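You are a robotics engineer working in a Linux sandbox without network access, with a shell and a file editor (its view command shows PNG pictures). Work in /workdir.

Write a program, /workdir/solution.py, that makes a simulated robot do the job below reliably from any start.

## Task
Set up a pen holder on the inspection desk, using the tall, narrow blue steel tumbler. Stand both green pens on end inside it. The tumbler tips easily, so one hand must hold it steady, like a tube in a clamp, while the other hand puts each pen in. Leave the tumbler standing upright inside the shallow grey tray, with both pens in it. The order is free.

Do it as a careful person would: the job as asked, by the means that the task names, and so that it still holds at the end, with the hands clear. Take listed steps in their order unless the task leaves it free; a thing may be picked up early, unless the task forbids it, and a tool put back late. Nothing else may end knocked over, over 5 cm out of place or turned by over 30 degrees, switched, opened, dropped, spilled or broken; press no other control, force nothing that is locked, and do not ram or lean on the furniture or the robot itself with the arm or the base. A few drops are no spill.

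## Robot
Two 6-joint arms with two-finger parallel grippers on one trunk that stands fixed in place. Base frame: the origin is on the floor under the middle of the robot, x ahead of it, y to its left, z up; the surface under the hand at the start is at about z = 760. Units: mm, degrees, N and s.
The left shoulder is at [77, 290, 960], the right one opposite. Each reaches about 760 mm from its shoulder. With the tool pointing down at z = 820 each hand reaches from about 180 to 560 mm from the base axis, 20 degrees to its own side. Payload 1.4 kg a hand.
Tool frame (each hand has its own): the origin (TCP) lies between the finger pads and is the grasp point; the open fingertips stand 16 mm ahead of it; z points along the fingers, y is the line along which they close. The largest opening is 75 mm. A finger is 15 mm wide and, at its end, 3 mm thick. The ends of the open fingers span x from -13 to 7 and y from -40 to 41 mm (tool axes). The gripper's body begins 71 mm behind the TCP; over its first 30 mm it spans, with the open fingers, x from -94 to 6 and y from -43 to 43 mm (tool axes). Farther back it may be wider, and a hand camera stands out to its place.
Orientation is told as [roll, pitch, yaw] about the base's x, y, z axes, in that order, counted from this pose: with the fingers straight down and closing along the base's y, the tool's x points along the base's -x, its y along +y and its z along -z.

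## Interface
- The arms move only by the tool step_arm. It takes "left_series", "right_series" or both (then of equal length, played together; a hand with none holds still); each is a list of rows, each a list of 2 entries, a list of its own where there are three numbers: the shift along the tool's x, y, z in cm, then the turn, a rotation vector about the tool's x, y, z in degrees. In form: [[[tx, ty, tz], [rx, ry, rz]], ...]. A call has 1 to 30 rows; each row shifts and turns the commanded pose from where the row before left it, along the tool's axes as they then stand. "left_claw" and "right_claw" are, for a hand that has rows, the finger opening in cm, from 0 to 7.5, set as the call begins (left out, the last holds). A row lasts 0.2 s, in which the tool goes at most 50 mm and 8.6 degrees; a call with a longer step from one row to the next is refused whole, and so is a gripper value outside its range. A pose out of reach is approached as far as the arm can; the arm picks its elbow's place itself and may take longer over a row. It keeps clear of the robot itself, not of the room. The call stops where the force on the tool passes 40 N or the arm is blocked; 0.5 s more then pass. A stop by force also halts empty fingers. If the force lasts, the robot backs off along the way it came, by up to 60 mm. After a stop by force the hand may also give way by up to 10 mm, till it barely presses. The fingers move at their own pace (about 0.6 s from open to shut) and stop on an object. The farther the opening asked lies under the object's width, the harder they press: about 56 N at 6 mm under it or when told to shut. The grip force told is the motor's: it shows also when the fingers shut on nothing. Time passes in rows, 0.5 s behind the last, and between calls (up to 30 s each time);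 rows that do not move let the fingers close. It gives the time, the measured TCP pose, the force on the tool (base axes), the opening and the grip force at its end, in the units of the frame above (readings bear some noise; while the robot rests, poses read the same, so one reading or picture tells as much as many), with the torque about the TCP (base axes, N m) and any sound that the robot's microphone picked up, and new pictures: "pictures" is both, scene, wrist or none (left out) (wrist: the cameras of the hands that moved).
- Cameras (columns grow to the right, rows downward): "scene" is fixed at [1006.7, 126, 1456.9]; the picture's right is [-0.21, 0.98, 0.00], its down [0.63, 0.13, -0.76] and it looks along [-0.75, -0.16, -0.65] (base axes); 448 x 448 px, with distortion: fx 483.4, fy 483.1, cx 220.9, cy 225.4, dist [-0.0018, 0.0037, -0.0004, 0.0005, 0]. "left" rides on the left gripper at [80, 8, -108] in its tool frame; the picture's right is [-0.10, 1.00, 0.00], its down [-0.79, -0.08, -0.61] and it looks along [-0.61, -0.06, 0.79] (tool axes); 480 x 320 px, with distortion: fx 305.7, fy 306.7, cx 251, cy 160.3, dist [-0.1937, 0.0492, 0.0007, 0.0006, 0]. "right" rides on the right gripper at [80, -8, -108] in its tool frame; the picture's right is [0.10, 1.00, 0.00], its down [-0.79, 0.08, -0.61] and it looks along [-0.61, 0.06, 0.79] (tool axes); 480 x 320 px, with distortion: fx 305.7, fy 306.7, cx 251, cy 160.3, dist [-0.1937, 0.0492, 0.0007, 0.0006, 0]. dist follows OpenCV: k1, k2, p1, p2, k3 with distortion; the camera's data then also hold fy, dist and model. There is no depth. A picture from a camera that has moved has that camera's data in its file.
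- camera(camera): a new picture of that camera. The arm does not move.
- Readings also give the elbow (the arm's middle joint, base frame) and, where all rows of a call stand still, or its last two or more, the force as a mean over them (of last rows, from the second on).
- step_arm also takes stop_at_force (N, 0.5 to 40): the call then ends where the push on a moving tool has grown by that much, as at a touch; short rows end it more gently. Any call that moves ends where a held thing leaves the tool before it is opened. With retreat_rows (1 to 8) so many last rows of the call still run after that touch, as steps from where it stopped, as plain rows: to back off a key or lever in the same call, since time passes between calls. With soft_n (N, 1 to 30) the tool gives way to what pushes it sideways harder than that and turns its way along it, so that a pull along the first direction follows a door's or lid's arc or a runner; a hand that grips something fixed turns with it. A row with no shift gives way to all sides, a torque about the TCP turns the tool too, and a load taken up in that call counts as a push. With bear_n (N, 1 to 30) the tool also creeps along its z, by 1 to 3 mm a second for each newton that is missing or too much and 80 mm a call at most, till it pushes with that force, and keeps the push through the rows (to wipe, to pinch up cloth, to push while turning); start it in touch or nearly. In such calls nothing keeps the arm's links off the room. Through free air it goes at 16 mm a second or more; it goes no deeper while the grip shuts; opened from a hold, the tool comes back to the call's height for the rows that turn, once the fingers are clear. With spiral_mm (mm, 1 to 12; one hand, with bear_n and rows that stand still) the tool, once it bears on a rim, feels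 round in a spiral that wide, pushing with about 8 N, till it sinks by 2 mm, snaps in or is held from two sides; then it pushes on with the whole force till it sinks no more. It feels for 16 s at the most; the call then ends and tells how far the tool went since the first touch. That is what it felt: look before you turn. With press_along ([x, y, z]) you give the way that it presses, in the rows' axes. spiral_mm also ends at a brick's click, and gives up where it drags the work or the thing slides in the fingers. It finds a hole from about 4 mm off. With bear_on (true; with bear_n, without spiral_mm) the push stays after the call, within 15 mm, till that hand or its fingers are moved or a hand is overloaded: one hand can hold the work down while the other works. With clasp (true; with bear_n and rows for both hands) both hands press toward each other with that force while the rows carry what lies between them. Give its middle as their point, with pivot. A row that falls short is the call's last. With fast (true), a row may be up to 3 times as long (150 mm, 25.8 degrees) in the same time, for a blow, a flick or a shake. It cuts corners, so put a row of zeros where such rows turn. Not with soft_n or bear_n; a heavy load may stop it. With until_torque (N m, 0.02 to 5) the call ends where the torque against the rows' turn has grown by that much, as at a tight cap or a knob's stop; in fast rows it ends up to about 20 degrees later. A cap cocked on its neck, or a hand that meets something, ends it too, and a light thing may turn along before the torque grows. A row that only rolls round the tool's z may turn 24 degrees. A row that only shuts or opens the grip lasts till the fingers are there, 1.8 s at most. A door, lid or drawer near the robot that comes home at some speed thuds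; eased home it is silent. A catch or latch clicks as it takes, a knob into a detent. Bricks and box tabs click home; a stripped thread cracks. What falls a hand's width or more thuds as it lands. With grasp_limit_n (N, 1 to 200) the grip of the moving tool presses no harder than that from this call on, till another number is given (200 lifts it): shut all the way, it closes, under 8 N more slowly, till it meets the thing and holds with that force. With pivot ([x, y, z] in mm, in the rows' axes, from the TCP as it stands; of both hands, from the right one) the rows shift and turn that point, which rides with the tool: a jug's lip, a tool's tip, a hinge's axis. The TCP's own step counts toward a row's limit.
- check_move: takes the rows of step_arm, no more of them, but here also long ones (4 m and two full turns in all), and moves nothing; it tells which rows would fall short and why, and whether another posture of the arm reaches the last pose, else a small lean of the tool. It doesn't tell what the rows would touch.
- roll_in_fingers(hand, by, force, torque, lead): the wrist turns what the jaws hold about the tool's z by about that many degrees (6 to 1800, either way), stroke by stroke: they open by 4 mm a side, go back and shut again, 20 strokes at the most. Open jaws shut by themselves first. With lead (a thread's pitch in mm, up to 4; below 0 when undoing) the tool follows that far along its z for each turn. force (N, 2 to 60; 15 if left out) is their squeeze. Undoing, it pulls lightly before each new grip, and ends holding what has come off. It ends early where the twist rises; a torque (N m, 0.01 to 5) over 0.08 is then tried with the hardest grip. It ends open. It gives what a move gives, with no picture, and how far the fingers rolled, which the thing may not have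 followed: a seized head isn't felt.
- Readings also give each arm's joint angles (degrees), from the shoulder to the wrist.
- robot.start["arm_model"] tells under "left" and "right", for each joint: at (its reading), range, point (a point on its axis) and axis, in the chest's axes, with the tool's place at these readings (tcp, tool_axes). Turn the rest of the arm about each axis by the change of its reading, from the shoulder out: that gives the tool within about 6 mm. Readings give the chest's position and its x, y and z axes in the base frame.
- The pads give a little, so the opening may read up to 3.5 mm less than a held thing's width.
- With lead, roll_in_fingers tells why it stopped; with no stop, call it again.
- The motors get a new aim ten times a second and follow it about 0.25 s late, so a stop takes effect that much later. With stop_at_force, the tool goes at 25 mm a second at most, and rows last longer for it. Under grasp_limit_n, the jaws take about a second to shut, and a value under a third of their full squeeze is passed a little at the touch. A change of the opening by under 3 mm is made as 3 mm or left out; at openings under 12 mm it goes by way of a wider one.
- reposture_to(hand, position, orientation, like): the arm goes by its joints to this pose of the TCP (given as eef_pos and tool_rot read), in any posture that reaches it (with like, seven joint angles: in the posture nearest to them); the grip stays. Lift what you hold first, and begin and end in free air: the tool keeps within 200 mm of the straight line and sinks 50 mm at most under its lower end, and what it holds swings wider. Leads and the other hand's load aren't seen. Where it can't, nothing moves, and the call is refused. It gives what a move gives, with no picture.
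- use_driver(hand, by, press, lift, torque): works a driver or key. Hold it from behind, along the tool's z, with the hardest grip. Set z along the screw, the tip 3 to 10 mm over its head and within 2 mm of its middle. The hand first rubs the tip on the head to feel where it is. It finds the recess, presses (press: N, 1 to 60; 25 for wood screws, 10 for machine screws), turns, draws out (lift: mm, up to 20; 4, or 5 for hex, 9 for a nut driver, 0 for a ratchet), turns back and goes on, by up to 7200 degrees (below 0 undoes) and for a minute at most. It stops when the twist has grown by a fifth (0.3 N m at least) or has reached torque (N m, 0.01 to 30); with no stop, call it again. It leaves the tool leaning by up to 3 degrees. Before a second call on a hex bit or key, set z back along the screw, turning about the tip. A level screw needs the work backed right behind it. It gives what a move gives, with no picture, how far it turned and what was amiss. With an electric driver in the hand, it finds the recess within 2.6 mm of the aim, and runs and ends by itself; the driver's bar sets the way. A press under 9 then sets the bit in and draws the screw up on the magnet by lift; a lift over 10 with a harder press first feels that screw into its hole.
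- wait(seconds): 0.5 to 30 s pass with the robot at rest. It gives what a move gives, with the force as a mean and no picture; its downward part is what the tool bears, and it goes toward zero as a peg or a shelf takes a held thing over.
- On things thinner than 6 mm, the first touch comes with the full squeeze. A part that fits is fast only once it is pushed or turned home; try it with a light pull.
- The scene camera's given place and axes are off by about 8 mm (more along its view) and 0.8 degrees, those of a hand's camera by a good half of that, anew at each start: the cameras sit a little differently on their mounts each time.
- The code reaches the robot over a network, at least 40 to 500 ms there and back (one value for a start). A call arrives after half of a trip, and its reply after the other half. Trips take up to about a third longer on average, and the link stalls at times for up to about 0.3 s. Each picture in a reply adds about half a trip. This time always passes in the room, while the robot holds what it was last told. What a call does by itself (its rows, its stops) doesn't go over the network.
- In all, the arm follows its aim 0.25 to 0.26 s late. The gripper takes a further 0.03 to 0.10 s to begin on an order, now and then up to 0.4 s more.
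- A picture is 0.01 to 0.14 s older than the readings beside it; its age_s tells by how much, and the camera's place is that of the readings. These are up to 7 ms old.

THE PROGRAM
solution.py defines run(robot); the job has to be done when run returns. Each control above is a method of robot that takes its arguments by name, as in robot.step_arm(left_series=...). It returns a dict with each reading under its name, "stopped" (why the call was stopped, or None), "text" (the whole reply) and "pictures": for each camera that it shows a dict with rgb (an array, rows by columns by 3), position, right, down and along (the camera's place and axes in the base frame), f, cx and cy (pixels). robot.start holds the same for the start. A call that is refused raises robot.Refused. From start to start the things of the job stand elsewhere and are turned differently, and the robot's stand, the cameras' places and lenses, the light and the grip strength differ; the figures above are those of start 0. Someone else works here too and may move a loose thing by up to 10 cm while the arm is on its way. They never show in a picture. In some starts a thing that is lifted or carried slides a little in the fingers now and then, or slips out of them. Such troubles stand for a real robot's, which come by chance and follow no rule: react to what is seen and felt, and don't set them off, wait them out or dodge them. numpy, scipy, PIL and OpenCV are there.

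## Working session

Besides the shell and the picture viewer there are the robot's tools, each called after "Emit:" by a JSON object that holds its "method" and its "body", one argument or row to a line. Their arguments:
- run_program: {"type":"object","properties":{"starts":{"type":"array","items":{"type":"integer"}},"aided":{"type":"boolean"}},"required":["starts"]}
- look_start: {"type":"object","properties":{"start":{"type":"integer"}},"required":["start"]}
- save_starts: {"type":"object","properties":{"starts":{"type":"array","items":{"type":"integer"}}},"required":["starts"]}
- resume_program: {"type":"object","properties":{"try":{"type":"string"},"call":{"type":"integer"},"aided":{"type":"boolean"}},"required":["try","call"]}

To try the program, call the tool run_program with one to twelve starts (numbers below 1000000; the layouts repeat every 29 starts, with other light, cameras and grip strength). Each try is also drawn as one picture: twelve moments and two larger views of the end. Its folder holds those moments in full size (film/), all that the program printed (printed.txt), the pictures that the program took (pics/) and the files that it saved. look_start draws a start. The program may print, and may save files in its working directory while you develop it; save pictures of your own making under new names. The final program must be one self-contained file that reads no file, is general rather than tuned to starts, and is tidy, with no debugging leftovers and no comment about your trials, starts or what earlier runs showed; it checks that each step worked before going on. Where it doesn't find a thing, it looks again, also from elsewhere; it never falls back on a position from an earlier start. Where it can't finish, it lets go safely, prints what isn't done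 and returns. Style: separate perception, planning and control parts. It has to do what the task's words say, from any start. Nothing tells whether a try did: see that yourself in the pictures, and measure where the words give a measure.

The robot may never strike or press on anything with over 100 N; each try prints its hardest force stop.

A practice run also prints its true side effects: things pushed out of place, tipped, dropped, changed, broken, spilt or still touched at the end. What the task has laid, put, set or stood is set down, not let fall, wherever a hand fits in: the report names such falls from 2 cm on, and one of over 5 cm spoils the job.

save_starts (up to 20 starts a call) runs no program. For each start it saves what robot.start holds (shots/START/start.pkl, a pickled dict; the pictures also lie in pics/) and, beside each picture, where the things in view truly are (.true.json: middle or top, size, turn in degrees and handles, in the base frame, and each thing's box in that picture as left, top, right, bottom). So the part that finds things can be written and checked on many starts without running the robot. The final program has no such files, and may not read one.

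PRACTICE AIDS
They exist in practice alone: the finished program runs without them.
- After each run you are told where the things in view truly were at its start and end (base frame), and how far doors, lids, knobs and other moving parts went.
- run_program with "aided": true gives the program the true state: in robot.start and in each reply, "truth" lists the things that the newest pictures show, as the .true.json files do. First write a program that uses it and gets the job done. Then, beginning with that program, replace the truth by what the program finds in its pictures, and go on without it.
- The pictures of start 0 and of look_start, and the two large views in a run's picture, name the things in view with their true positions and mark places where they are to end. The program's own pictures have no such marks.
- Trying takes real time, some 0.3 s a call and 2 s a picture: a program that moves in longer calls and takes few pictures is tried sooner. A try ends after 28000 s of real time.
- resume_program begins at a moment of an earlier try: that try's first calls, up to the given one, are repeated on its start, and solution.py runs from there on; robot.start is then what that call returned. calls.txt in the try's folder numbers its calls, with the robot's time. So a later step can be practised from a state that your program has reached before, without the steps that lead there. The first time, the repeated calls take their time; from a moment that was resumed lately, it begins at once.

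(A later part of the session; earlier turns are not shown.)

```bash
cd /workdir && cat src/e_task.py
```

```text
# ======================================================================================
# The job
# ======================================================================================

def require(outcome, trouble):
    if not outcome:
        raise Setback(trouble)
    return outcome


class Job:
    """The steps of the job. Each checks its own outcome and raises Setback where it failed."""

    LOOKOUTS = (("left", 250), ("left", 0), ("right", -200), ("right", 50), ("right", -400), ("right", 250))
    MOST_STEPS, MOST_SETBACKS = 60, 16

    def __init__(self, robot):
        self.body = Body(robot)
        self.eyes, self.belief = Eyes(self.body), self.body.belief
        self.loose = list(PENS)
        self.lost_over_mouth = set()
        self.failed_azimuths = []
        self.relaid = None
        self.clamped = False
        self.footing = None
        self.band = Band(np.inf, -np.inf, np.inf)
        for source in ("scene",) + HANDS:
            self.survey(source, robot.start["pictures"][source])

    # ---- Looking

    def lying(self):
        return [name for name in self.loose if name not in self.belief.carriers]

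    def held_pen(self):
        return next((name for name in self.loose if name in self.belief.carriers), None)

    def unknown(self, names):
        return [name for name in names if not self.belief.knows(name)]

    def survey(self, source, data=None):
        """Look for all things in one picture; gives the names of those seen. Once both pens are taken to be
        in the tumbler, any pen that is seen on the desk is loose again."""
        eyes, seen = self.eyes, []
        view = eyes.view(source, data)
        look = eyes.track_held if "tumbler" in self.belief.carriers else eyes.track if self.clamped else eyes.find
        if look(view, "tumbler"):
            seen.append("tumbler")
        view = eyes.past(view, "tumbler")
        if eyes.find(view, "tray"):
            seen.append("tray")
        pens = eyes.find_pens(view, self.lying() if self.loose else PENS)
        self.loose = self.loose or pens
        return seen + pens

    def search(self, names):
        """Look from one place after another until all these things have been seen afresh."""
        missing = set(names) - set(self.survey("scene"))
        first = "right" if missing & set(PENS) else "left"
        for hand, y in sorted(self.LOOKOUTS, key=lambda lookout: lookout[0] != first):
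            if missing and not (hand == "left" and self.clamped):
                if hand == "left" or not self.clamped:
                    self.park(HANDS[hand == "left"])
                room = self.room()
                target = np.array([np.clip((room.band.front + room.band.back) / 2, 350, 550), y, DESK])
                plan = plan_view(room, hand, target, WIDE, (40, 55, 70))
                if plan is not None:
                    self.go(hand, plan.joints[0], WIDE)
                    missing -= set(self.survey(hand) + self.survey("scene"))
        return not missing

    def room(self):
        belief = self.belief
        tumbler = None if "tumbler" in belief.carriers else belief.pose("tumbler")
        pens = {name: belief.pose(name) for name in self.lying() if belief.knows(name)}
        self.band = widened(self.band, tumbler, belief.pose("tray"), pens.values())
        postures = {hand: Posture(belief.joints(hand), self.body.opening(hand)) for hand in HANDS}
        return Room(self.body.arms, {hand: belief.error(hand) for hand in HANDS}, postures, tumbler,
                    belief.pose("tray"), pens, self.band if np.isfinite(self.band.back) else Band(250, 650, -400))

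    # ---- Getting about

    def go(self, hand, joints, opening, load=None):
        """Move through free air to a posture; with a load the grip stays as it is."""
        path = self.room().route(hand, joints, opening, load)
        require(path is not None, f"there is no clear way for the {hand} arm")
        self.body.follow(hand, path[1:], opening=opening if load is None else None)

    def park(self, hand):
        if np.abs(self.belief.joints(hand) - PARKED).max() > 10:
            self.go(hand, PARKED, PEN_OPENING)

    def rise(self, hand, mm):
        self.body.slide(hand, shift(z=mm) @ self.body.tool(hand))

    def holds_tumbler(self):
        return 2 * Tumbler.MOUTH < self.body.opening("left") < WIDE - 4

    def holds_pen(self):
        return abs(self.body.opening("right") - 2 * Pen.RADIUS) < 5

    # ---- The tumbler

    def clamp(self):
        """Close the left hand round the standing tumbler."""
        body, belief, eyes = self.body, self.belief, self.eyes
        self.park("right")
        plan = require(plan_clamp(self.room()), "the left hand cannot get round the tumbler")
        middle = position(belief.pose("tumbler")) + [0, 0, 100]
        lookout = plan_view(self.room(), "left", middle, WIDE, (30, 40, 50), plan.choice[0] + np.arange(-30, 31, 10))
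        if lookout is not None:
            self.go("left", lookout.joints[0], WIDE)
            require("tumbler" in self.survey("left"), "the left hand does not see the tumbler")
            plan = require(plan_clamp(self.room()), "the left hand cannot get round the tumbler")
        self.go("left", plan.joints[0], WIDE)

        def target(standoff):
            return standing(position(belief.pose("tumbler")), plan.choice[0]) @ side_grasp(standoff)

        for standoff, tolerance in zip(STANDOFFS, (15, 5, 2.5)):
            for _ in range(3):
                body.settle("left", target(standoff), tolerance / 2)
                belief.loosen("tumbler", (2, 2, 0, 0, 0, 0))
                require(eyes.find(eyes.view("left"), "tumbler"), "the tumbler is out of sight")
                offset = norm(position(target(standoff)) - position(body.tool("left")))
                require(offset < 20 + tolerance, "the tumbler has been moved")
                if offset < tolerance:
                    break
        require(body.settle("left", target(0), tries=2, pace=8) < 8, "the left hand is held up")
        require(not eyes.misses(eyes.view("left"), "tumbler"), "the tumbler is not between the fingers")
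        body.grip("left", 0, 6, grasp_limit_n=12)
        require(abs(body.opening("left") - CLAMPED) < 4, "the left hand missed the tumbler")
        body.grip("left", 0, 2, grasp_limit_n=200)
        belief.loosen("tumbler", (2, 2, 0, 0.7, 0.7, 0))
        self.clamped, self.footing = True, self.held_pose()

    def held_pose(self):
        """The clamped tumbler's pose, upright and turned with the hand."""
        return standing(position(self.belief.pose("tumbler")), heading(self.body.tool("left"), Z))

    def take_up_tumbler(self):
        """From here on the tumbler goes with the left hand and may shift in it, until it has been stood anew."""
        if "tumbler" not in self.belief.carriers:
            self.belief.put("tumbler", self.held_pose(), (2, 2, 2, 1, 1, 1), "left")

    def bring(self, pose):
        """Move the carried tumbler slowly to a pose."""
        self.body.settle("left", pose @ inv(self.belief.grip("tumbler")), 4, 3, pace=5)
        require(self.holds_tumbler(), "the tumbler has slipped from the fingers")

    def has_slid(self):
        grasp = inv(self.belief.grip("tumbler"))
        return grasp[Z, 3] > CLAMP_HEIGHT + 12 or self.body.opening("left") < CLAMPED - 4

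    def carry(self, goal):
        """Carry the tumbler leg by leg, watching how it sits in the fingers, and stand it at goal()."""
        belief, planned = self.belief, goal()
        self.take_up_tumbler()
        for _ in range(30):
            require(norm(position(goal()) - position(planned)) < 30, "the tray has been moved")
            room, pose = self.room(), belief.pose("tumbler")
            print("      carried", position(pose), round(lean(pose), 1), "grasp", position(inv(belief.grip("tumbler"))))  #dbg
            leg = next_leg(room, pose, goal())
            if leg is None:
                self.stand(goal())
                return
            if self.has_slid() and room.desk_gap(position(pose)[None])[0] > Tumbler.RADIUS + 8:
                self.stand(standing([*position(pose)[:2], DESK], heading(pose)))
                self.unclamp()
                raise Setback("the tumbler slid in the fingers and was set down")
            self.bring(leg)
            self.survey("scene")
        raise Setback("the tumbler does not get to its place")

    def stand(self, pose):
        """Lower the carried tumbler until it stands."""
        body, belief = self.body, self.belief
        self.bring(shift(z=10) @ pose)
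        self.survey("scene")
        if lean(belief.pose("tumbler")) > 3:
            self.bring(shift(z=10) @ pose)
        height = body.touch_down("left", (pose @ inv(belief.grip("tumbler")))[Z, 3])
        require(height < 18, "the tumbler came down on something")
        x, y, _ = position(belief.pose("tumbler"))
        belief.put("tumbler", shift(x, y, pose[Z, 3]), (5, 5, 0.5, 1, 1, 0.1))
        self.footing = self.held_pose()

    def unclamp(self):
        """Open the left hand and draw it back from the tumbler."""
        self.body.grip("left", WIDE)
        self.clamped = False
        tool = self.body.tool("left")
        away = turn(Z, heading(tool, Z)) @ [-70, 0, 10, 0]
        self.body.slide("left", shift(*away[:3]) @ tool, pace=8)

    def deliver(self):
        """Stand the filled tumbler in the tray and let go."""
        belief = self.belief
        self.park("right")
        self.search(["tray"])
        require(belief.knows("tray"), "the tray was not found")
        require(not self.loose, "a pen lies beside the tumbler")
        self.park("right")
        if "tumbler" in belief.carriers or not in_tray(belief.pose("tray"), belief.pose("tumbler")):
            plan = require(plan_delivery(self.room(), self.held_pose()), "the tray is out of reach")
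            along, azimuth = plan.choice
            self.carry(lambda: standing(position(belief.pose("tray") @ shift(along, 0, Tray.FLOOR)), azimuth))
        self.unclamp()
        self.park("left")

    def delivered(self):
        self.search(["tumbler", "tray"])
        tray, tumbler = self.belief.pose("tray"), self.belief.pose("tumbler")
        return not self.loose and tray is not None and tumbler is not None and in_tray(tray, tumbler)

    # ---- The pens

    def pick(self, name, plan, lift):
        """Close the right hand on a lying pen and lift it."""
        body, belief, eyes = self.body, self.belief, self.eyes
        grasp = plan.choice[0]
        self.lost_over_mouth.discard(name)
        self.go("right", plan.joints[0], PEN_OPENING)

        def look(height):
            """How far the hand is to the side of its place over the pen."""
            belief.loosen(name, (2, 2, 0, 0, 0, 1.5))
            if name not in eyes.find_pens(eyes.past(eyes.view("right"), "tumbler"), self.lying()):
                belief.forget(name)
                raise Setback("the pen is not where it was")
            offset = difference(inv(belief.pose(name)) @ body.tool("right"), shift(z=height) @ grasp)
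            print("      offset", height, offset)  #dbg
            require(norm(offset[:2]) < 30 and norm(offset[3:]) < 15, "the pen has been moved")
            return norm(offset[:2])

        for height, tolerance in ((PEN_HOVER, 12), (20, 5)):
            for _ in range(3):
                body.settle("right", shift(z=height) @ belief.pose(name) @ grasp, tolerance / 2, 3)
                if look(height) < tolerance:
                    break
        propped = abs(grasp[Z, Y]) * (PEN_OPENING / 2 - Pen.RADIUS)
        down = shift(z=propped) @ belief.pose(name) @ grasp
        body.settle("right", shift(z=9) @ down, 1.5, 3)
        require(body.touch_down("right", down[Z, 3]) < 14, "the fingers came down on something")
        require(look(0) < 8, "the fingers came down beside their place")
        if propped > 2:
            body.grip("right", 2 * Pen.RADIUS + 5)
            body.touch_down("right", down[Z, 3] - propped)
        along = position(inv(belief.pose(name)) @ body.tool("right"))[X] - grasp[X, 3]
        body.press_down("right", 2, 7, opening=0, grasp_limit_n=22)
        require(self.holds_pen(), "the fingers missed the pen")
        body.grip("right", 0, 2, grasp_limit_n=PEN_GRIP)
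        belief.put(name, body.tool("right") @ inv(shift(along) @ grasp), (3, 1, 3, 1, 2, 1), "right")
        self.rise("right", lift)
        require(self.holds_pen(), "the pen has slipped from the fingers")

    def lay_down(self, name, place):
        """Move the held pen just over the desk to a place, and let go of it there."""
        body, belief = self.body, self.belief
        tool = inv(belief.grip(name))
        way = between(belief.pose(name), shift(z=PEN_LIFT) @ place, np.linspace(0.05, 1, 20)) @ tool
        body.follow("right", body.arms["right"].joints(way), 18)
        body.settle("right", shift(z=10) @ place @ tool, 3, 2)
        body.touch_down("right", (place @ tool)[Z, 3], 2)
        pen = belief.pose(name)
        belief.put(name, shift(*position(pen)[:2], DESK + Pen.REST) @ turn(Z, heading(pen)), (8, 8, 0.5, 0.1, 0.1, 6))
        body.grip("right", PEN_OPENING)
        self.rise("right", PEN_HOVER + 10)

    def put_back(self, name):
        """Lay the held pen down the way it was taken up; the desk straightens it if it has swung."""
        grip = self.belief.anchors[name]
        self.belief.put(name, self.body.tool("right") @ grip, Pen.CREEP, "right")
        plan = require(plan_put_back(self.room(), grip), "there is no place to lay the pen down")
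        self.go("right", plan.joints[0], 2 * Pen.RADIUS, load_spheres(Pen, grip))
        self.lay_down(name, plan.choice[0])

    def fetch(self):
        """Take up a pen for the tumbler, or else move a pen or the tumbler so that this can be done."""
        self.survey("scene")
        room = self.room()
        require(room.pens, "the pen is not where it was")
        kind, name, plan = plan_fetch(room, self.held_pose(), self.relaid)
        print("  fetch", kind, name, plan.score if name else plan, {n: (position(p), round(heading(p))) for n, p in room.pens.items()})  #dbg
        require(kind, "no pen is within reach")
        if kind == "move":
            self.park("right")
            self.footing = plan
            self.carry(lambda: plan)
        elif kind == "pick":
            self.pick(name, plan, PEN_HOVER)
        else:
            if kind == "make way":
                self.unclamp()
                self.park("left")
            self.pick(name, plan, PEN_LIFT)
            self.lay_down(name, plan.choice[1])
            self.relaid = name

    def check_pen(self, name, sources=("right", "scene"), inside=False):
        """See where the tumbler is and, until it is inside, how the held pen sits in the fingers."""
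        require(self.holds_pen(), "the pen has slipped from the fingers")
        for source in sources:
            view = self.eyes.view(source)
            self.eyes.track(self.eyes.past(view, name), "tumbler")
            if not inside:
                self.eyes.track_held(self.eyes.past(view, "tumbler"), name)
                P = self.belief.pose(name)  #dbg
                print("      in hand", source, difference(self.belief.grip(name), inv(pen_grasp())), position(P @ shift(20.5)), P[:3, 0] * 100)  #dbg

    def insert(self, name):
        """Lower the held pen into the clamped tumbler as far as the fingers go, and let go of it."""
        body, belief = self.body, self.belief
        plan = plan_insertion(self.room(), belief.grip(name), self.failed_azimuths)
        if plan is None or not sits_well(belief.grip(name), belief.anchors[name]):
            self.put_back(name)
            return

        def stages():
            return insertion(belief.pose("tumbler"), belief.grip(name), plan.choice[0])

        def lower(pose, mm, pace):
            """Go down to a pose, but do not push on if the first move ends well short of it."""
            require(body.settle("right", pose, mm, 1, pace=pace) < 17, "the pen does not go in")
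            require(body.settle("right", pose, mm, 2, pace=pace) < 10, "the pen does not go in")

        self.failed_azimuths.append(plan.choice[0])
        self.go("right", plan.joints[0], 2 * Pen.RADIUS, load_spheres(Pen, belief.grip(name)))
        self.check_pen(name)
        require(sits_well(belief.grip(name), belief.anchors[name]), "the pen has shifted in the fingers")
        body.slide("right", stages().raised, 20)
        for _ in range(3):
            body.settle("right", stages().over, 3, 3)
            self.check_pen(name)
            if norm(position(stages().over) - position(body.tool("right"))) < 6:
                break
        require(self.holds_tumbler(), "the left hand has lost the tumbler")
        require(sits_well(belief.grip(name), belief.anchors[name]), "the pen has shifted in the fingers")
        require(body.settle("right", stages().entering, 5, 1, pace=10) < 15, "the pen does not go in")
        self.check_pen(name)
        require(in_mouth(belief.pose("tumbler"), belief.pose(name)), "the pen has missed the mouth")
        lower(stages().entered, 3, 12)
        self.check_pen(name, ["right"], inside=True)
        lower(shift(z=30) @ stages().home, 1.5, 8)
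        self.check_pen(name, ["right"], inside=True)
        lower(shift(z=20) @ stages().home, 1.5, 8)
        depth = body.settle("right", stages().home, 2, 2, pace=6)
        print("      home", difference(stages().home, body.tool("right")))  #dbg
        require(depth < 12 and self.holds_pen(), "the fingers do not go into the tumbler")
        body.grip("right", PEN_RELEASE)
        self.rise("right", 70)
        require(self.eyes.misses(self.eyes.view("right"), name), "the pen has not left the fingers")
        self.loose.remove(name)
        self.failed_azimuths.clear()
        belief.forget(name)

    def seek_pen(self, name):
        """Search the desk for a pen. One that was lost over the mouth and lies nowhere has fallen in."""
        if not self.search([name]):
            require(name in self.lost_over_mouth, "a pen was not found")
            self.loose.remove(name)

    # ---- The whole job

    def advance(self):
        """Do the next step; True once the job is done."""
        if self.loose and "tumbler" in self.belief.carriers:
            self.carry(lambda: self.footing)
        elif self.held_pen() and self.clamped:
            self.insert(self.held_pen())
        elif self.held_pen():
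            self.put_back(self.held_pen())
        elif self.unknown(["tumbler"]):
            require(self.search(["tumbler"]), "the tumbler was not found standing")
        elif self.loose and self.unknown(self.loose) == self.loose:
            self.seek_pen(self.loose[0])
        elif self.clamped and self.loose:
            self.fetch()
        elif self.clamped:
            self.deliver()
        elif self.loose or not self.delivered():
            require(self.belief.knows("tumbler"), "the tumbler is not where it was")
            self.clamp()
        else:
            for hand in HANDS:
                self.park(hand)
            return True
        return False

    def recover(self):
        """After a setback: note what the hands still hold, get them clear, and look again."""
        body, belief = self.body, self.belief
        with suppress(Setback):
            body.grip("right", None, 2)
        name = self.held_pen()
        at_tumbler = name and self.clamped and over_mouth(belief.pose("tumbler"), belief.pose(name))
        if name and not self.holds_pen():
            if at_tumbler and in_mouth(belief.pose("tumbler"), belief.pose(name)):
                self.loose.remove(name)
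            elif at_tumbler:
                self.lost_over_mouth.add(name)
            belief.forget(name)
        if self.clamped and not self.holds_tumbler():
            self.clamped = False
            belief.put("tumbler", shift(*position(belief.pose("tumbler"))[:2], DESK), (15, 15, 4, 0.1, 0.1, 0.1))
        load = load_spheres(Pen, belief.grip(self.held_pen())) if self.held_pen() else None
        with suppress(Setback):
            if load is None and body.opening("right") < PEN_RELEASE - 2:
                body.grip("right", PEN_RELEASE)
            self.rise("right", self.room().headroom("right", load))
        with suppress(Setback):
            if body.opening("left") < 2 * Tumbler.MOUTH - 20:
                body.grip("left", 2 * Tumbler.MOUTH - 18)
                self.rise("left", 50)
            elif not self.clamped and self.room().clearance("left", belief.joints("left"), WIDE) < 15:
                self.unclamp()
        if at_tumbler and self.clamped:
            self.take_up_tumbler()
        self.survey("scene")

    def work(self):
        """Go on from step to step; whether the job got done."""
        setbacks = 0
        with suppress(Setback):
            if self.unknown(SHAPES):
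                self.search(self.unknown(SHAPES))
        for _ in range(self.MOST_STEPS):
            try:
                if self.advance():
                    return True
            except Setback as trouble:
                print(f"Setback: {trouble}.")
                self.recover()
                setbacks += 1
                if setbacks == self.MOST_SETBACKS:
                    break
        return False

    def let_go(self):
        """Set down whatever the hands hold and get them clear."""
        if self.held_pen():
            with suppress(Setback):
                self.put_back(self.held_pen())
        if "tumbler" in self.belief.carriers:
            with suppress(Setback):
                self.carry(lambda: self.footing)
        with suppress(Setback):
            self.park("right")
        with suppress(Setback):
            if self.clamped:
                self.unclamp()
            self.park("left")

    def left_undone(self):
        tray, tumbler = self.belief.pose("tray"), self.belief.pose("tumbler")
        undone = [f"{name} is not in the tumbler" for name in self.loose]
        if tray is None or tumbler is None or not in_tray(tray, tumbler):
            undone.append("the tumbler does not stand in the tray")
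        return undone or ["the end state could not be confirmed"]


def run(robot):
    job = Job(robot)
    if job.work():
        print("Done: both pens stand in the tumbler, and the tumbler stands in the tray.")
    else:
        job.let_go()
        print(f"Not done: {'; '.join(job.left_undone())}.")
```

```bash
cd /workdir && cat src/d_control.py src/a_geometry.py
```

```text
# ======================================================================================
# Control
# ======================================================================================

class Setback(Exception):
    """A step did not work out."""


class Body:
    """Moves the arms and keeps the latest readings. Poses given and returned are true poses: the readings
    corrected by the believed joint errors."""

    def __init__(self, robot):
        self.robot = robot
        self.arms = {hand: Arm(hand, robot.start["chest position"]) for hand in HANDS}
        self.belief = Belief(self.arms)
        self.take_in(robot.start)
        self.aims = {hand: self.read_pose(hand) for hand in HANDS}

    def take_in(self, reading):
        self.reading = reading
        for hand in HANDS:
            joints = self.arms[hand].joints(self.read_pose(hand))
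            told = np.delete(reading[hand + "_joint angles"], 2)
            self.belief.read_joints[hand] = joints if np.abs(joints - told).max() < 2 else told

    def read_pose(self, hand):
        pose = shift(*self.reading[hand + "_eef_pos"])
        pose[:3, :3] = Rotation.from_euler("xyz", self.reading[hand + "_tool_rot"], degrees=True).as_matrix()
        return pose @ turn(Y, 180)

    def tool(self, hand):
        return self.belief.tool(hand)

    def opening(self, hand):
        return self.reading[hand + "_grip_width"]

    def step(self, hand, aims, opening=None, **options):
        """Play aims for the readings as rows."""
        if opening is not None:
            options[hand + "_claw"] = opening / 10
        before, aims = self.belief.read_joints[hand], np.array(aims)
        steps = difference(inv(np.r_[[self.aims[hand]], aims[:-1]]) @ aims, np.eye(4))
        options[hand + "_series"] = [[(step[:3] / 10).tolist(), step[3:].tolist()] for step in steps]
        try:
            self.take_in(self.robot.step_arm(**options))
        except self.robot.Refused as refusal:
            raise Setback(f"a move was refused: {refusal}") from None
        cut_short = self.reading["stopped"] or any("out of reach" in key for key in self.reading)
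        self.aims[hand] = self.read_pose(hand) if cut_short or "bear_n" in options else aims[-1]
        moved = np.sqrt(min(1, 0.03 + np.abs(self.belief.read_joints[hand] - before).max() / 60))
        self.belief.loosen_joints(hand, 2.5 * moved, 0.7 * moved)
        if self.reading["stopped"]:
            raise Setback(self.reading["stopped"])

    def follow(self, hand, path, pace=30.0, **options):
        """Move along true joint angles, easing in and out, at up to pace mm a row."""
        arm = self.arms[hand]
        path = np.r_[[self.belief.joints(hand)], path] - self.belief.error(hand)
        poses = arm.tool(path)
        steps = difference(poses[1:], poses[:-1])
        lengths = np.maximum(norm(steps[:, :3], axis=1) / pace, norm(steps[:, 3:], axis=1) / min(6, pace / 3))
        ends = np.r_[0, np.cumsum(lengths + 1e-6)]
        speeds = np.ones(int(ends[-1]) + 2)
        speeds[[0, -1]] = 0.5
        marks = np.cumsum(speeds) / speeds.sum() * ends[-1]
        lead = difference(self.aims[hand], poses[0])
        aims = [nudge(pose, lead) for pose in arm.tool(np.stack([np.interp(marks, ends, q) for q in path.T], -1))]
        aims.append(aims[-1])
        for first in range(0, len(aims), 30):
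            self.step(hand, aims[first:first + 30], **options)
        if norm(position(self.read_pose(hand)) - position(poses[-1])) > 35:
            raise Setback(f"the {hand} hand did not arrive")

    def slide(self, hand, target, pace=15.0, **options):
        """Move the tool straight to a pose."""
        path = self.arms[hand].joints(between(self.tool(hand), target, np.linspace(0.1, 1, 10)))
        if np.isnan(path).any():
            raise Setback(f"the {hand} hand cannot reach")
        self.follow(hand, path, pace, **options)

    def settle(self, hand, target, mm=2.0, tries=4, **options):
        """Move straight to a pose and work the soft joints closer to it; gives the distance left."""
        for attempt in range(tries + 1):
            error = difference(target, self.tool(hand))
            print("      settle", error)  #dbg
            if attempt == tries or (norm(error[:3]) < mm and norm(error[3:]) < 0.7 * mm):
                return norm(error[:3])
            self.slide(hand, nudge(self.tool(hand), error * (1 if attempt < 2 else 0.7)), **options)

    def grip(self, hand, opening, rows=4, **options):
        self.step(hand, [self.aims[hand]] * rows, opening, **options)

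    def press_down(self, hand, force, rows, **options):
        down = -self.tool(hand)[Z, :3]
        self.step(hand, [self.aims[hand]] * rows, bear_n=force, press_along=down.tolist(), **options)

    def touch_down(self, hand, height, force=3):
        """Sink until the hand or its load meets something, which is expected with the TCP at this height;
        gives how much higher it was."""
        for _ in range(4):
            before = self.tool(hand)[Z, 3]
            self.press_down(hand, force, 7)
            now = self.tool(hand)[Z, 3]
            if before - now < 4 or now < height - 14:
                break
        print("      touched", now - height)  #dbg
        return now - height


View = namedtuple("View", "picture camera")


class Eyes:
    """Takes pictures and keeps the belief up to date with what they show."""

    def __init__(self, body):
        self.body, self.belief = body, body.belief
        self.told_mounts, self.mounts, self.pointing = {}, {}, {}
        for hand in HANDS:
            picture = Picture(body.robot.start["pictures"][hand])
            self.told_mounts[hand] = inv(body.read_pose(hand)) @ picture.pose
            self.mounts[hand], share = calibrate_mount(picture, self.told_mounts[hand], body.opening(hand))
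            print("  mount", hand, difference(self.mounts[hand], self.told_mounts[hand]), share)  #dbg

    def view(self, source, data=None):
        """A picture, and a function that gives its camera's true pose for a state of the belief."""
        body, belief = self.body, self.belief
        picture = Picture(data or body.robot.camera(camera=source)["pictures"][source])
        if source == "scene":
            def camera(state=None):
                return nudge(picture.pose, belief.error("scene", state))
        else:
            picture.hide_own_hand(inv(self.mounts[source]), body.opening(source))

            def camera(state=None):
                return belief.tool(source, state) @ self.mounts[source]
        for hand in HANDS:
            if hand != source:
                centres, radii = body.arms[hand].spheres(belief.joints(hand), body.opening(hand))
                picture.hide_spheres(transform(inv(camera()), centres), radii)
        return View(picture, camera)

    def fuse(self, view, name, match, gate=25):
        """Take in a match, turned by its shape's symmetry to agree with the believed pose."""
        angle = heading(inv(view.camera() @ match.pose) @ self.belief.pose(name))
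        spin = turn(Z, angle if match.shape is Tumbler else 180 * round(angle / 180))
        match = match._replace(pose=match.pose @ spin, points=transform(inv(spin), match.points))
        return self.belief.fuse(name, *view, match, gate)

    def resting_pose(self, view, match):
        """Where a matched thing is, given that it rests on the desk or in the tray."""
        seen = view.camera() @ match.pose
        height, tray = DESK + match.shape.REST, self.belief.pose("tray")
        sight = position(seen) - position(view.camera())

        def at(level):
            x, y, _ = position(seen) + sight * np.clip((level - seen[Z, 3]) / sight[Z], -0.2, 0.2)
            return shift(x, y, level) @ turn(Z, heading(seen))

        raised = at(height + Tray.FLOOR)
        return raised if match.shape is Tumbler and tray is not None and in_tray(tray, raised) else at(height)

    def adopt(self, view, name, match):
        """Begin anew on a thing that rests where a match shows it."""
        return match.shape.is_whole(match) and self.belief.adopt(name, self.resting_pose(view, match), *view, match)

    def track(self, view, name):
        """Confirm a thing near where it is believed to be."""
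        matches = best_matches(view.picture, SHAPES[name], view.camera(), [self.belief.pose(name)])
        return bool(matches) and self.fuse(view, name, matches[0])

    def track_held(self, view, name):
        """Confirm a carried thing, which may have crept or slipped in the fingers."""
        shape = SHAPES[name]
        guesses = self.belief.pose(name) @ shape.SLIDES
        for match in best_matches(view.picture, shape, view.camera(), guesses, favour=1.4)[:1]:
            for spread, gate in ((shape.CREEP, 10), (shape.SLIP, 25)):
                self.belief.loosen(name, spread)
                if self.fuse(view, name, match, gate):
                    return True
        return False

    def find(self, view, name):
        """Look for the tumbler or the tray: first where it is believed to be, then all over the desk."""
        known, shape = self.belief.knows(name), SHAPES[name]
        if known and self.track(view, name):
            return True
        for match in best_matches(view.picture, shape, view.camera(), shape.guesses(view.picture, view.camera())):
            if (known and self.fuse(view, name, match)) or self.adopt(view, name, match):
                return True
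        if known and self.misses(view, name):
            self.belief.forget(name)
        return False

    def misses(self, view, name):
        """Whether a picture plainly shows that a thing is not where it is believed to be."""
        pose = inv(view.camera()) @ self.belief.pose(name)
        gone = SHAPES[name].is_gone(view.picture, pose)
        print("      gone?", name, gone, round(self.belief.doubt(name, view.camera), 1))  #dbg
        return gone and self.belief.doubt(name, view.camera) < SHAPES[name].RADIUS + 4

    def past(self, view, name):
        """The view without what lies behind the tumbler or a pen."""
        picture = copy(view.picture)
        picture.free_depth = picture.free_depth.copy()
        if self.belief.knows(name):
            pose = inv(view.camera()) @ self.belief.pose(name)
            points = transform(pose, SHAPES[name].outline(position(inv(pose)))[0])
            if len(points) and points[:, Z].min() > 20:
                picture.hide(points, points[:, Z].mean())
        return view._replace(picture=picture)

    def find_pens(self, view, names):
        """Match the pens that lie on the desk in a picture to these names; gives the names that were seen."""
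        picture, belief, seen, strangers = view.picture, self.belief, [], []

        def nearest_unseen(match):
            place = position(self.resting_pose(view, match))
            return min(((norm(position(belief.pose(name)) - place), name)
                        for name in names if name not in seen and belief.knows(name)), default=(np.inf, None))

        guesses = Pen.guesses(picture, view.camera()) + [belief.pose(name) for name in names if belief.knows(name)]
        for match in sorted(best_matches(picture, Pen, view.camera(), guesses), key=lambda one: nearest_unseen(one)[0]):
            distance, name = nearest_unseen(match)
            if distance < 200 and self.fuse(view, name, match):
                seen.append(name)
            else:
                strangers.append(match)
        missed = [name for name in names if name not in seen and belief.knows(name) and self.misses(view, name)]
        for match in strangers:
            distance, name = nearest_unseen(match)
            vacant = [other for other in names if other not in seen and (other in missed or not belief.knows(other))]
            if distance > 30 and vacant and name not in vacant:
                distance, name = 0, vacant[0]
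            if (distance < 130 or name in vacant) and self.adopt(view, name, match):
                seen.append(name)
                self.pointing[name] = 0
        for name in missed:
            if name not in seen:
                belief.forget(name)
        for name in seen:
            self.note_pointing(view, name)
        return seen

    def note_pointing(self, view, name):
        """Add up the evidence for which way a pen points, and turn it round if that is the likelier way."""
        evidence = self.pointing[name] + Pen.pointing(view.picture, inv(view.camera()) @ self.belief.pose(name))
        print("      pointing", name, round(self.pointing[name], 2), round(evidence, 2))  #dbg
        if evidence < 0:
            self.belief.anchors[name] = self.belief.anchors[name] @ turn(Z, 180)
        self.pointing[name] = min(abs(evidence), 0.5)
"""Stand both green pens in the blue tumbler and leave the tumbler upright in the grey tray.

Units are mm, degrees and N. A pose is a 4 x 4 matrix, in the base frame unless said otherwise.
"""
from collections import namedtuple
from contextlib import suppress
from copy import copy

import cv2
import numpy as np
from numpy.linalg import inv, norm
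from scipy.linalg import block_diag
from scipy.spatial.transform import Rotation

HANDS = ("left", "right")
PENS = ("pen 1", "pen 2")
DESK = 760.0
X, Y, Z = range(3)


# ======================================================================================
# Geometry
# ======================================================================================

def shift(x=0.0, y=0.0, z=0.0):
    offset = np.stack(np.broadcast_arrays(x, y, z), -1)
    pose = np.tile(np.eye(4), offset.shape[:-1] + (1, 1))
    pose[..., :3, 3] = offset
    return pose


def turn(axis, degrees):
    angle = np.radians(degrees)
    pose = np.tile(np.eye(4), np.shape(angle) + (1, 1))
    i, j = (axis + 1) % 3, (axis + 2) % 3
    pose[..., i, i] = pose[..., j, j] = np.cos(angle)
    pose[..., j, i] = np.sin(angle)
    pose[..., i, j] = -np.sin(angle)
    return pose


def position(pose):
    return pose[..., :3, 3]


def heading(pose, axis=X):
    return np.degrees(np.arctan2(pose[..., Y, axis], pose[..., X, axis]))


def lean(pose):
    """Angle between the pose's z axis and the vertical."""
    return np.degrees(np.arccos(np.clip(pose[..., Z, Z], -1, 1)))


def nudge(pose, change):
    """Shift a pose by change[:3] and turn it about its own origin by the rotation vector change[3:]."""
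    change = np.asarray(change, float)
    moved = pose.copy()
    moved[:3, :3] = cv2.Rodrigues(np.radians(change[3:]))[0] @ pose[:3, :3]
    moved[:3, 3] += change[:3]
    return moved


def difference(pose, origin):
    """The change that nudges origin to pose."""
    rotation = pose[..., :3, :3] @ np.swapaxes(origin[..., :3, :3], -1, -2)
    return np.concatenate([position(pose) - position(origin),
                           np.degrees(Rotation.from_matrix(rotation).as_rotvec())], -1)


def transform(pose, points):
    return np.asarray(points, float) @ np.swapaxes(pose[..., :3, :3], -1, -2) + pose[..., None, :3, 3]


def unit(vectors):
    return vectors / (norm(vectors, axis=-1, keepdims=True) + 1e-12)


def grid(*ranges):
    """All combinations of the given values, one flat array for each range."""
    return [axis.ravel() for axis in np.meshgrid(*ranges, indexing="ij")]


FINGERS_AHEAD = turn(Y, 90)


def facing(azimuth, dip):
    """Tool orientation with the fingers towards azimuth, dip below the horizon, and the camera underneath."""
    return turn(Z, azimuth) @ turn(Y, dip) @ FINGERS_AHEAD


class Arm:
    """Kinematics of one arm; all methods take single values or stacks of them."""

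    LIMITS = np.array([[-148, 173], [-88, 118], [2, 175], [-88, 88], [2, 178], [-118, 118]], float)
    OFFSET, UPPER, FORE, FORE_RISE, WRIST = 20.0, 264.0, 245.0, 60.0, 74.0
    TCP = shift(44, 0, 166.3)

    def __init__(self, hand, chest):
        self.side = 1 if hand == "right" else -1
        self.base = np.asarray(chest, float) + [60, -300 * self.side, 0]

    def links(self, joints):
        """Poses of the shoulder, the elbow, the forearm's end, the wrist and the tool."""
        q = np.moveaxis(np.asarray(joints, float), -1, 0)
        shoulder = shift(*self.base) @ turn(Z, self.side * q[0]) @ shift(self.OFFSET) @ turn(Y, q[1])
        elbow = shoulder @ shift(z=self.UPPER) @ turn(Y, q[2] - 90)
        forearm = elbow @ shift(self.FORE, 0, self.FORE_RISE) @ turn(Y, q[3])
        wrist = forearm @ shift(self.WRIST)
        tool = wrist @ turn(Z, self.side * (90 - q[4])) @ turn(X, self.side * q[5]) @ FINGERS_AHEAD @ self.TCP
        return shoulder, elbow, forearm, wrist, tool

    def tool(self, joints):
        return self.links(joints)[-1]

    def joints(self, tool):
        """Joint angles that reach the tool pose; NaN where it is too far away."""
        wrist = tool @ inv(FINGERS_AHEAD @ self.TCP)
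        x, y, z = np.moveaxis(position(wrist) - self.base, -1, 0)
        swing = np.degrees(np.arctan2(y, x))
        local = turn(Z, -swing) @ wrist
        pitch = np.arctan2(-local[..., Z, X], local[..., X, X])
        yaw = np.degrees(np.arcsin(np.clip(local[..., Y, X], -1, 1)))
        roll = np.degrees(np.arctan2(-local[..., Y, Z], local[..., Y, Y]))
        out = np.hypot(x, y) - self.OFFSET - self.WRIST * np.cos(pitch)
        up = z + self.WRIST * np.sin(pitch)
        a, b = self.UPPER, np.hypot(self.FORE, self.FORE_RISE)
        cosine = (out ** 2 + up ** 2 - a * a - b * b) / (2 * a * b)
        bend = np.arccos(np.where(abs(cosine) < 1, cosine, np.nan))
        lift = np.degrees(np.arctan2(out, up) - np.arctan2(b * np.sin(bend), a + b * np.cos(bend)))
        elbow = np.degrees(bend + np.arctan2(self.FORE_RISE, self.FORE))
        return np.stack([self.side * swing, lift, elbow, np.degrees(pitch) - lift - elbow + 90,
                         90 - self.side * yaw, self.side * roll], -1)

    def slack(self, joints):
        """Degrees left to the nearest joint limit or to the stretched elbow; negative where out of reach."""
        room = np.minimum(joints - self.LIMITS[:, 0], self.LIMITS[:, 1] - joints).min(-1)
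        return np.nan_to_num(np.minimum(room, (joints[..., 2] - 26) / 2), nan=-99)

    def jacobian(self, joints):
        return difference(self.tool(joints + 0.01 * np.eye(6)), self.tool(joints)).T / 0.01

    def spheres(self, joints, opening):
        """Centres and radii of spheres that cover the arm and its hand."""
        _, elbow, forearm, wrist, tool = self.links(joints)
        hand = hand_spheres(opening)
        parts = [(tool, hand),
                 (wrist, np.array([[0, 0, 0, 42], [0, 0, 55, 42]])),
                 (forearm, np.array([[0, 0, 0, 52]])),
                 (elbow, np.array([[0, 0, 0, 55], [55, 0, 55, 50], [120, 0, 60, 40], [185, 0, 60, 40],
                                   [-20, 0, -70, 40]]))]
        return (np.concatenate([transform(pose, balls[:, :3]) for pose, balls in parts], -2),
                np.concatenate([balls[:, 3] for _, balls in parts]))


# Sections through a wedge-shaped finger: tool z, thickness, tool x of the sloping edge.
FINGER = np.array([[16, 2.8, -3], [5, 4.7, -15.8], [-5, 6.3, -24.5], [-15, 9, -32.5], [-30, 15.5, -44.9],
                   [-42, 20.4, -60], [-53, 24, -79], [-62, 25, -94]])
FINGER_EDGE = 6.5
HAND_CAMERA = np.array([80, 0, -108.0])
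FINGERTIP_SPHERES = 16


def hand_spheres(opening):
    """Rows of x, y, z and radius in the tool frame; the first FINGERTIP_SPHERES mark the fingers' ends."""
    fingers = [[x, side * (opening / 2 + thickness), z, 0]
               for z, thickness, slope in FINGER for x in (FINGER_EDGE, slope) for side in (-1, 1)]
    body = [[x, y, -84, 15] for x in (-79, -44, -9) for y in (-48, -16, 16, 48)]
    rest = [[*HAND_CAMERA, 22], [45, 0, -115, 14], [10, 0, -122, 14], [-44, 0, -125, 40]]
    return np.array(fingers + body + rest, float)
```

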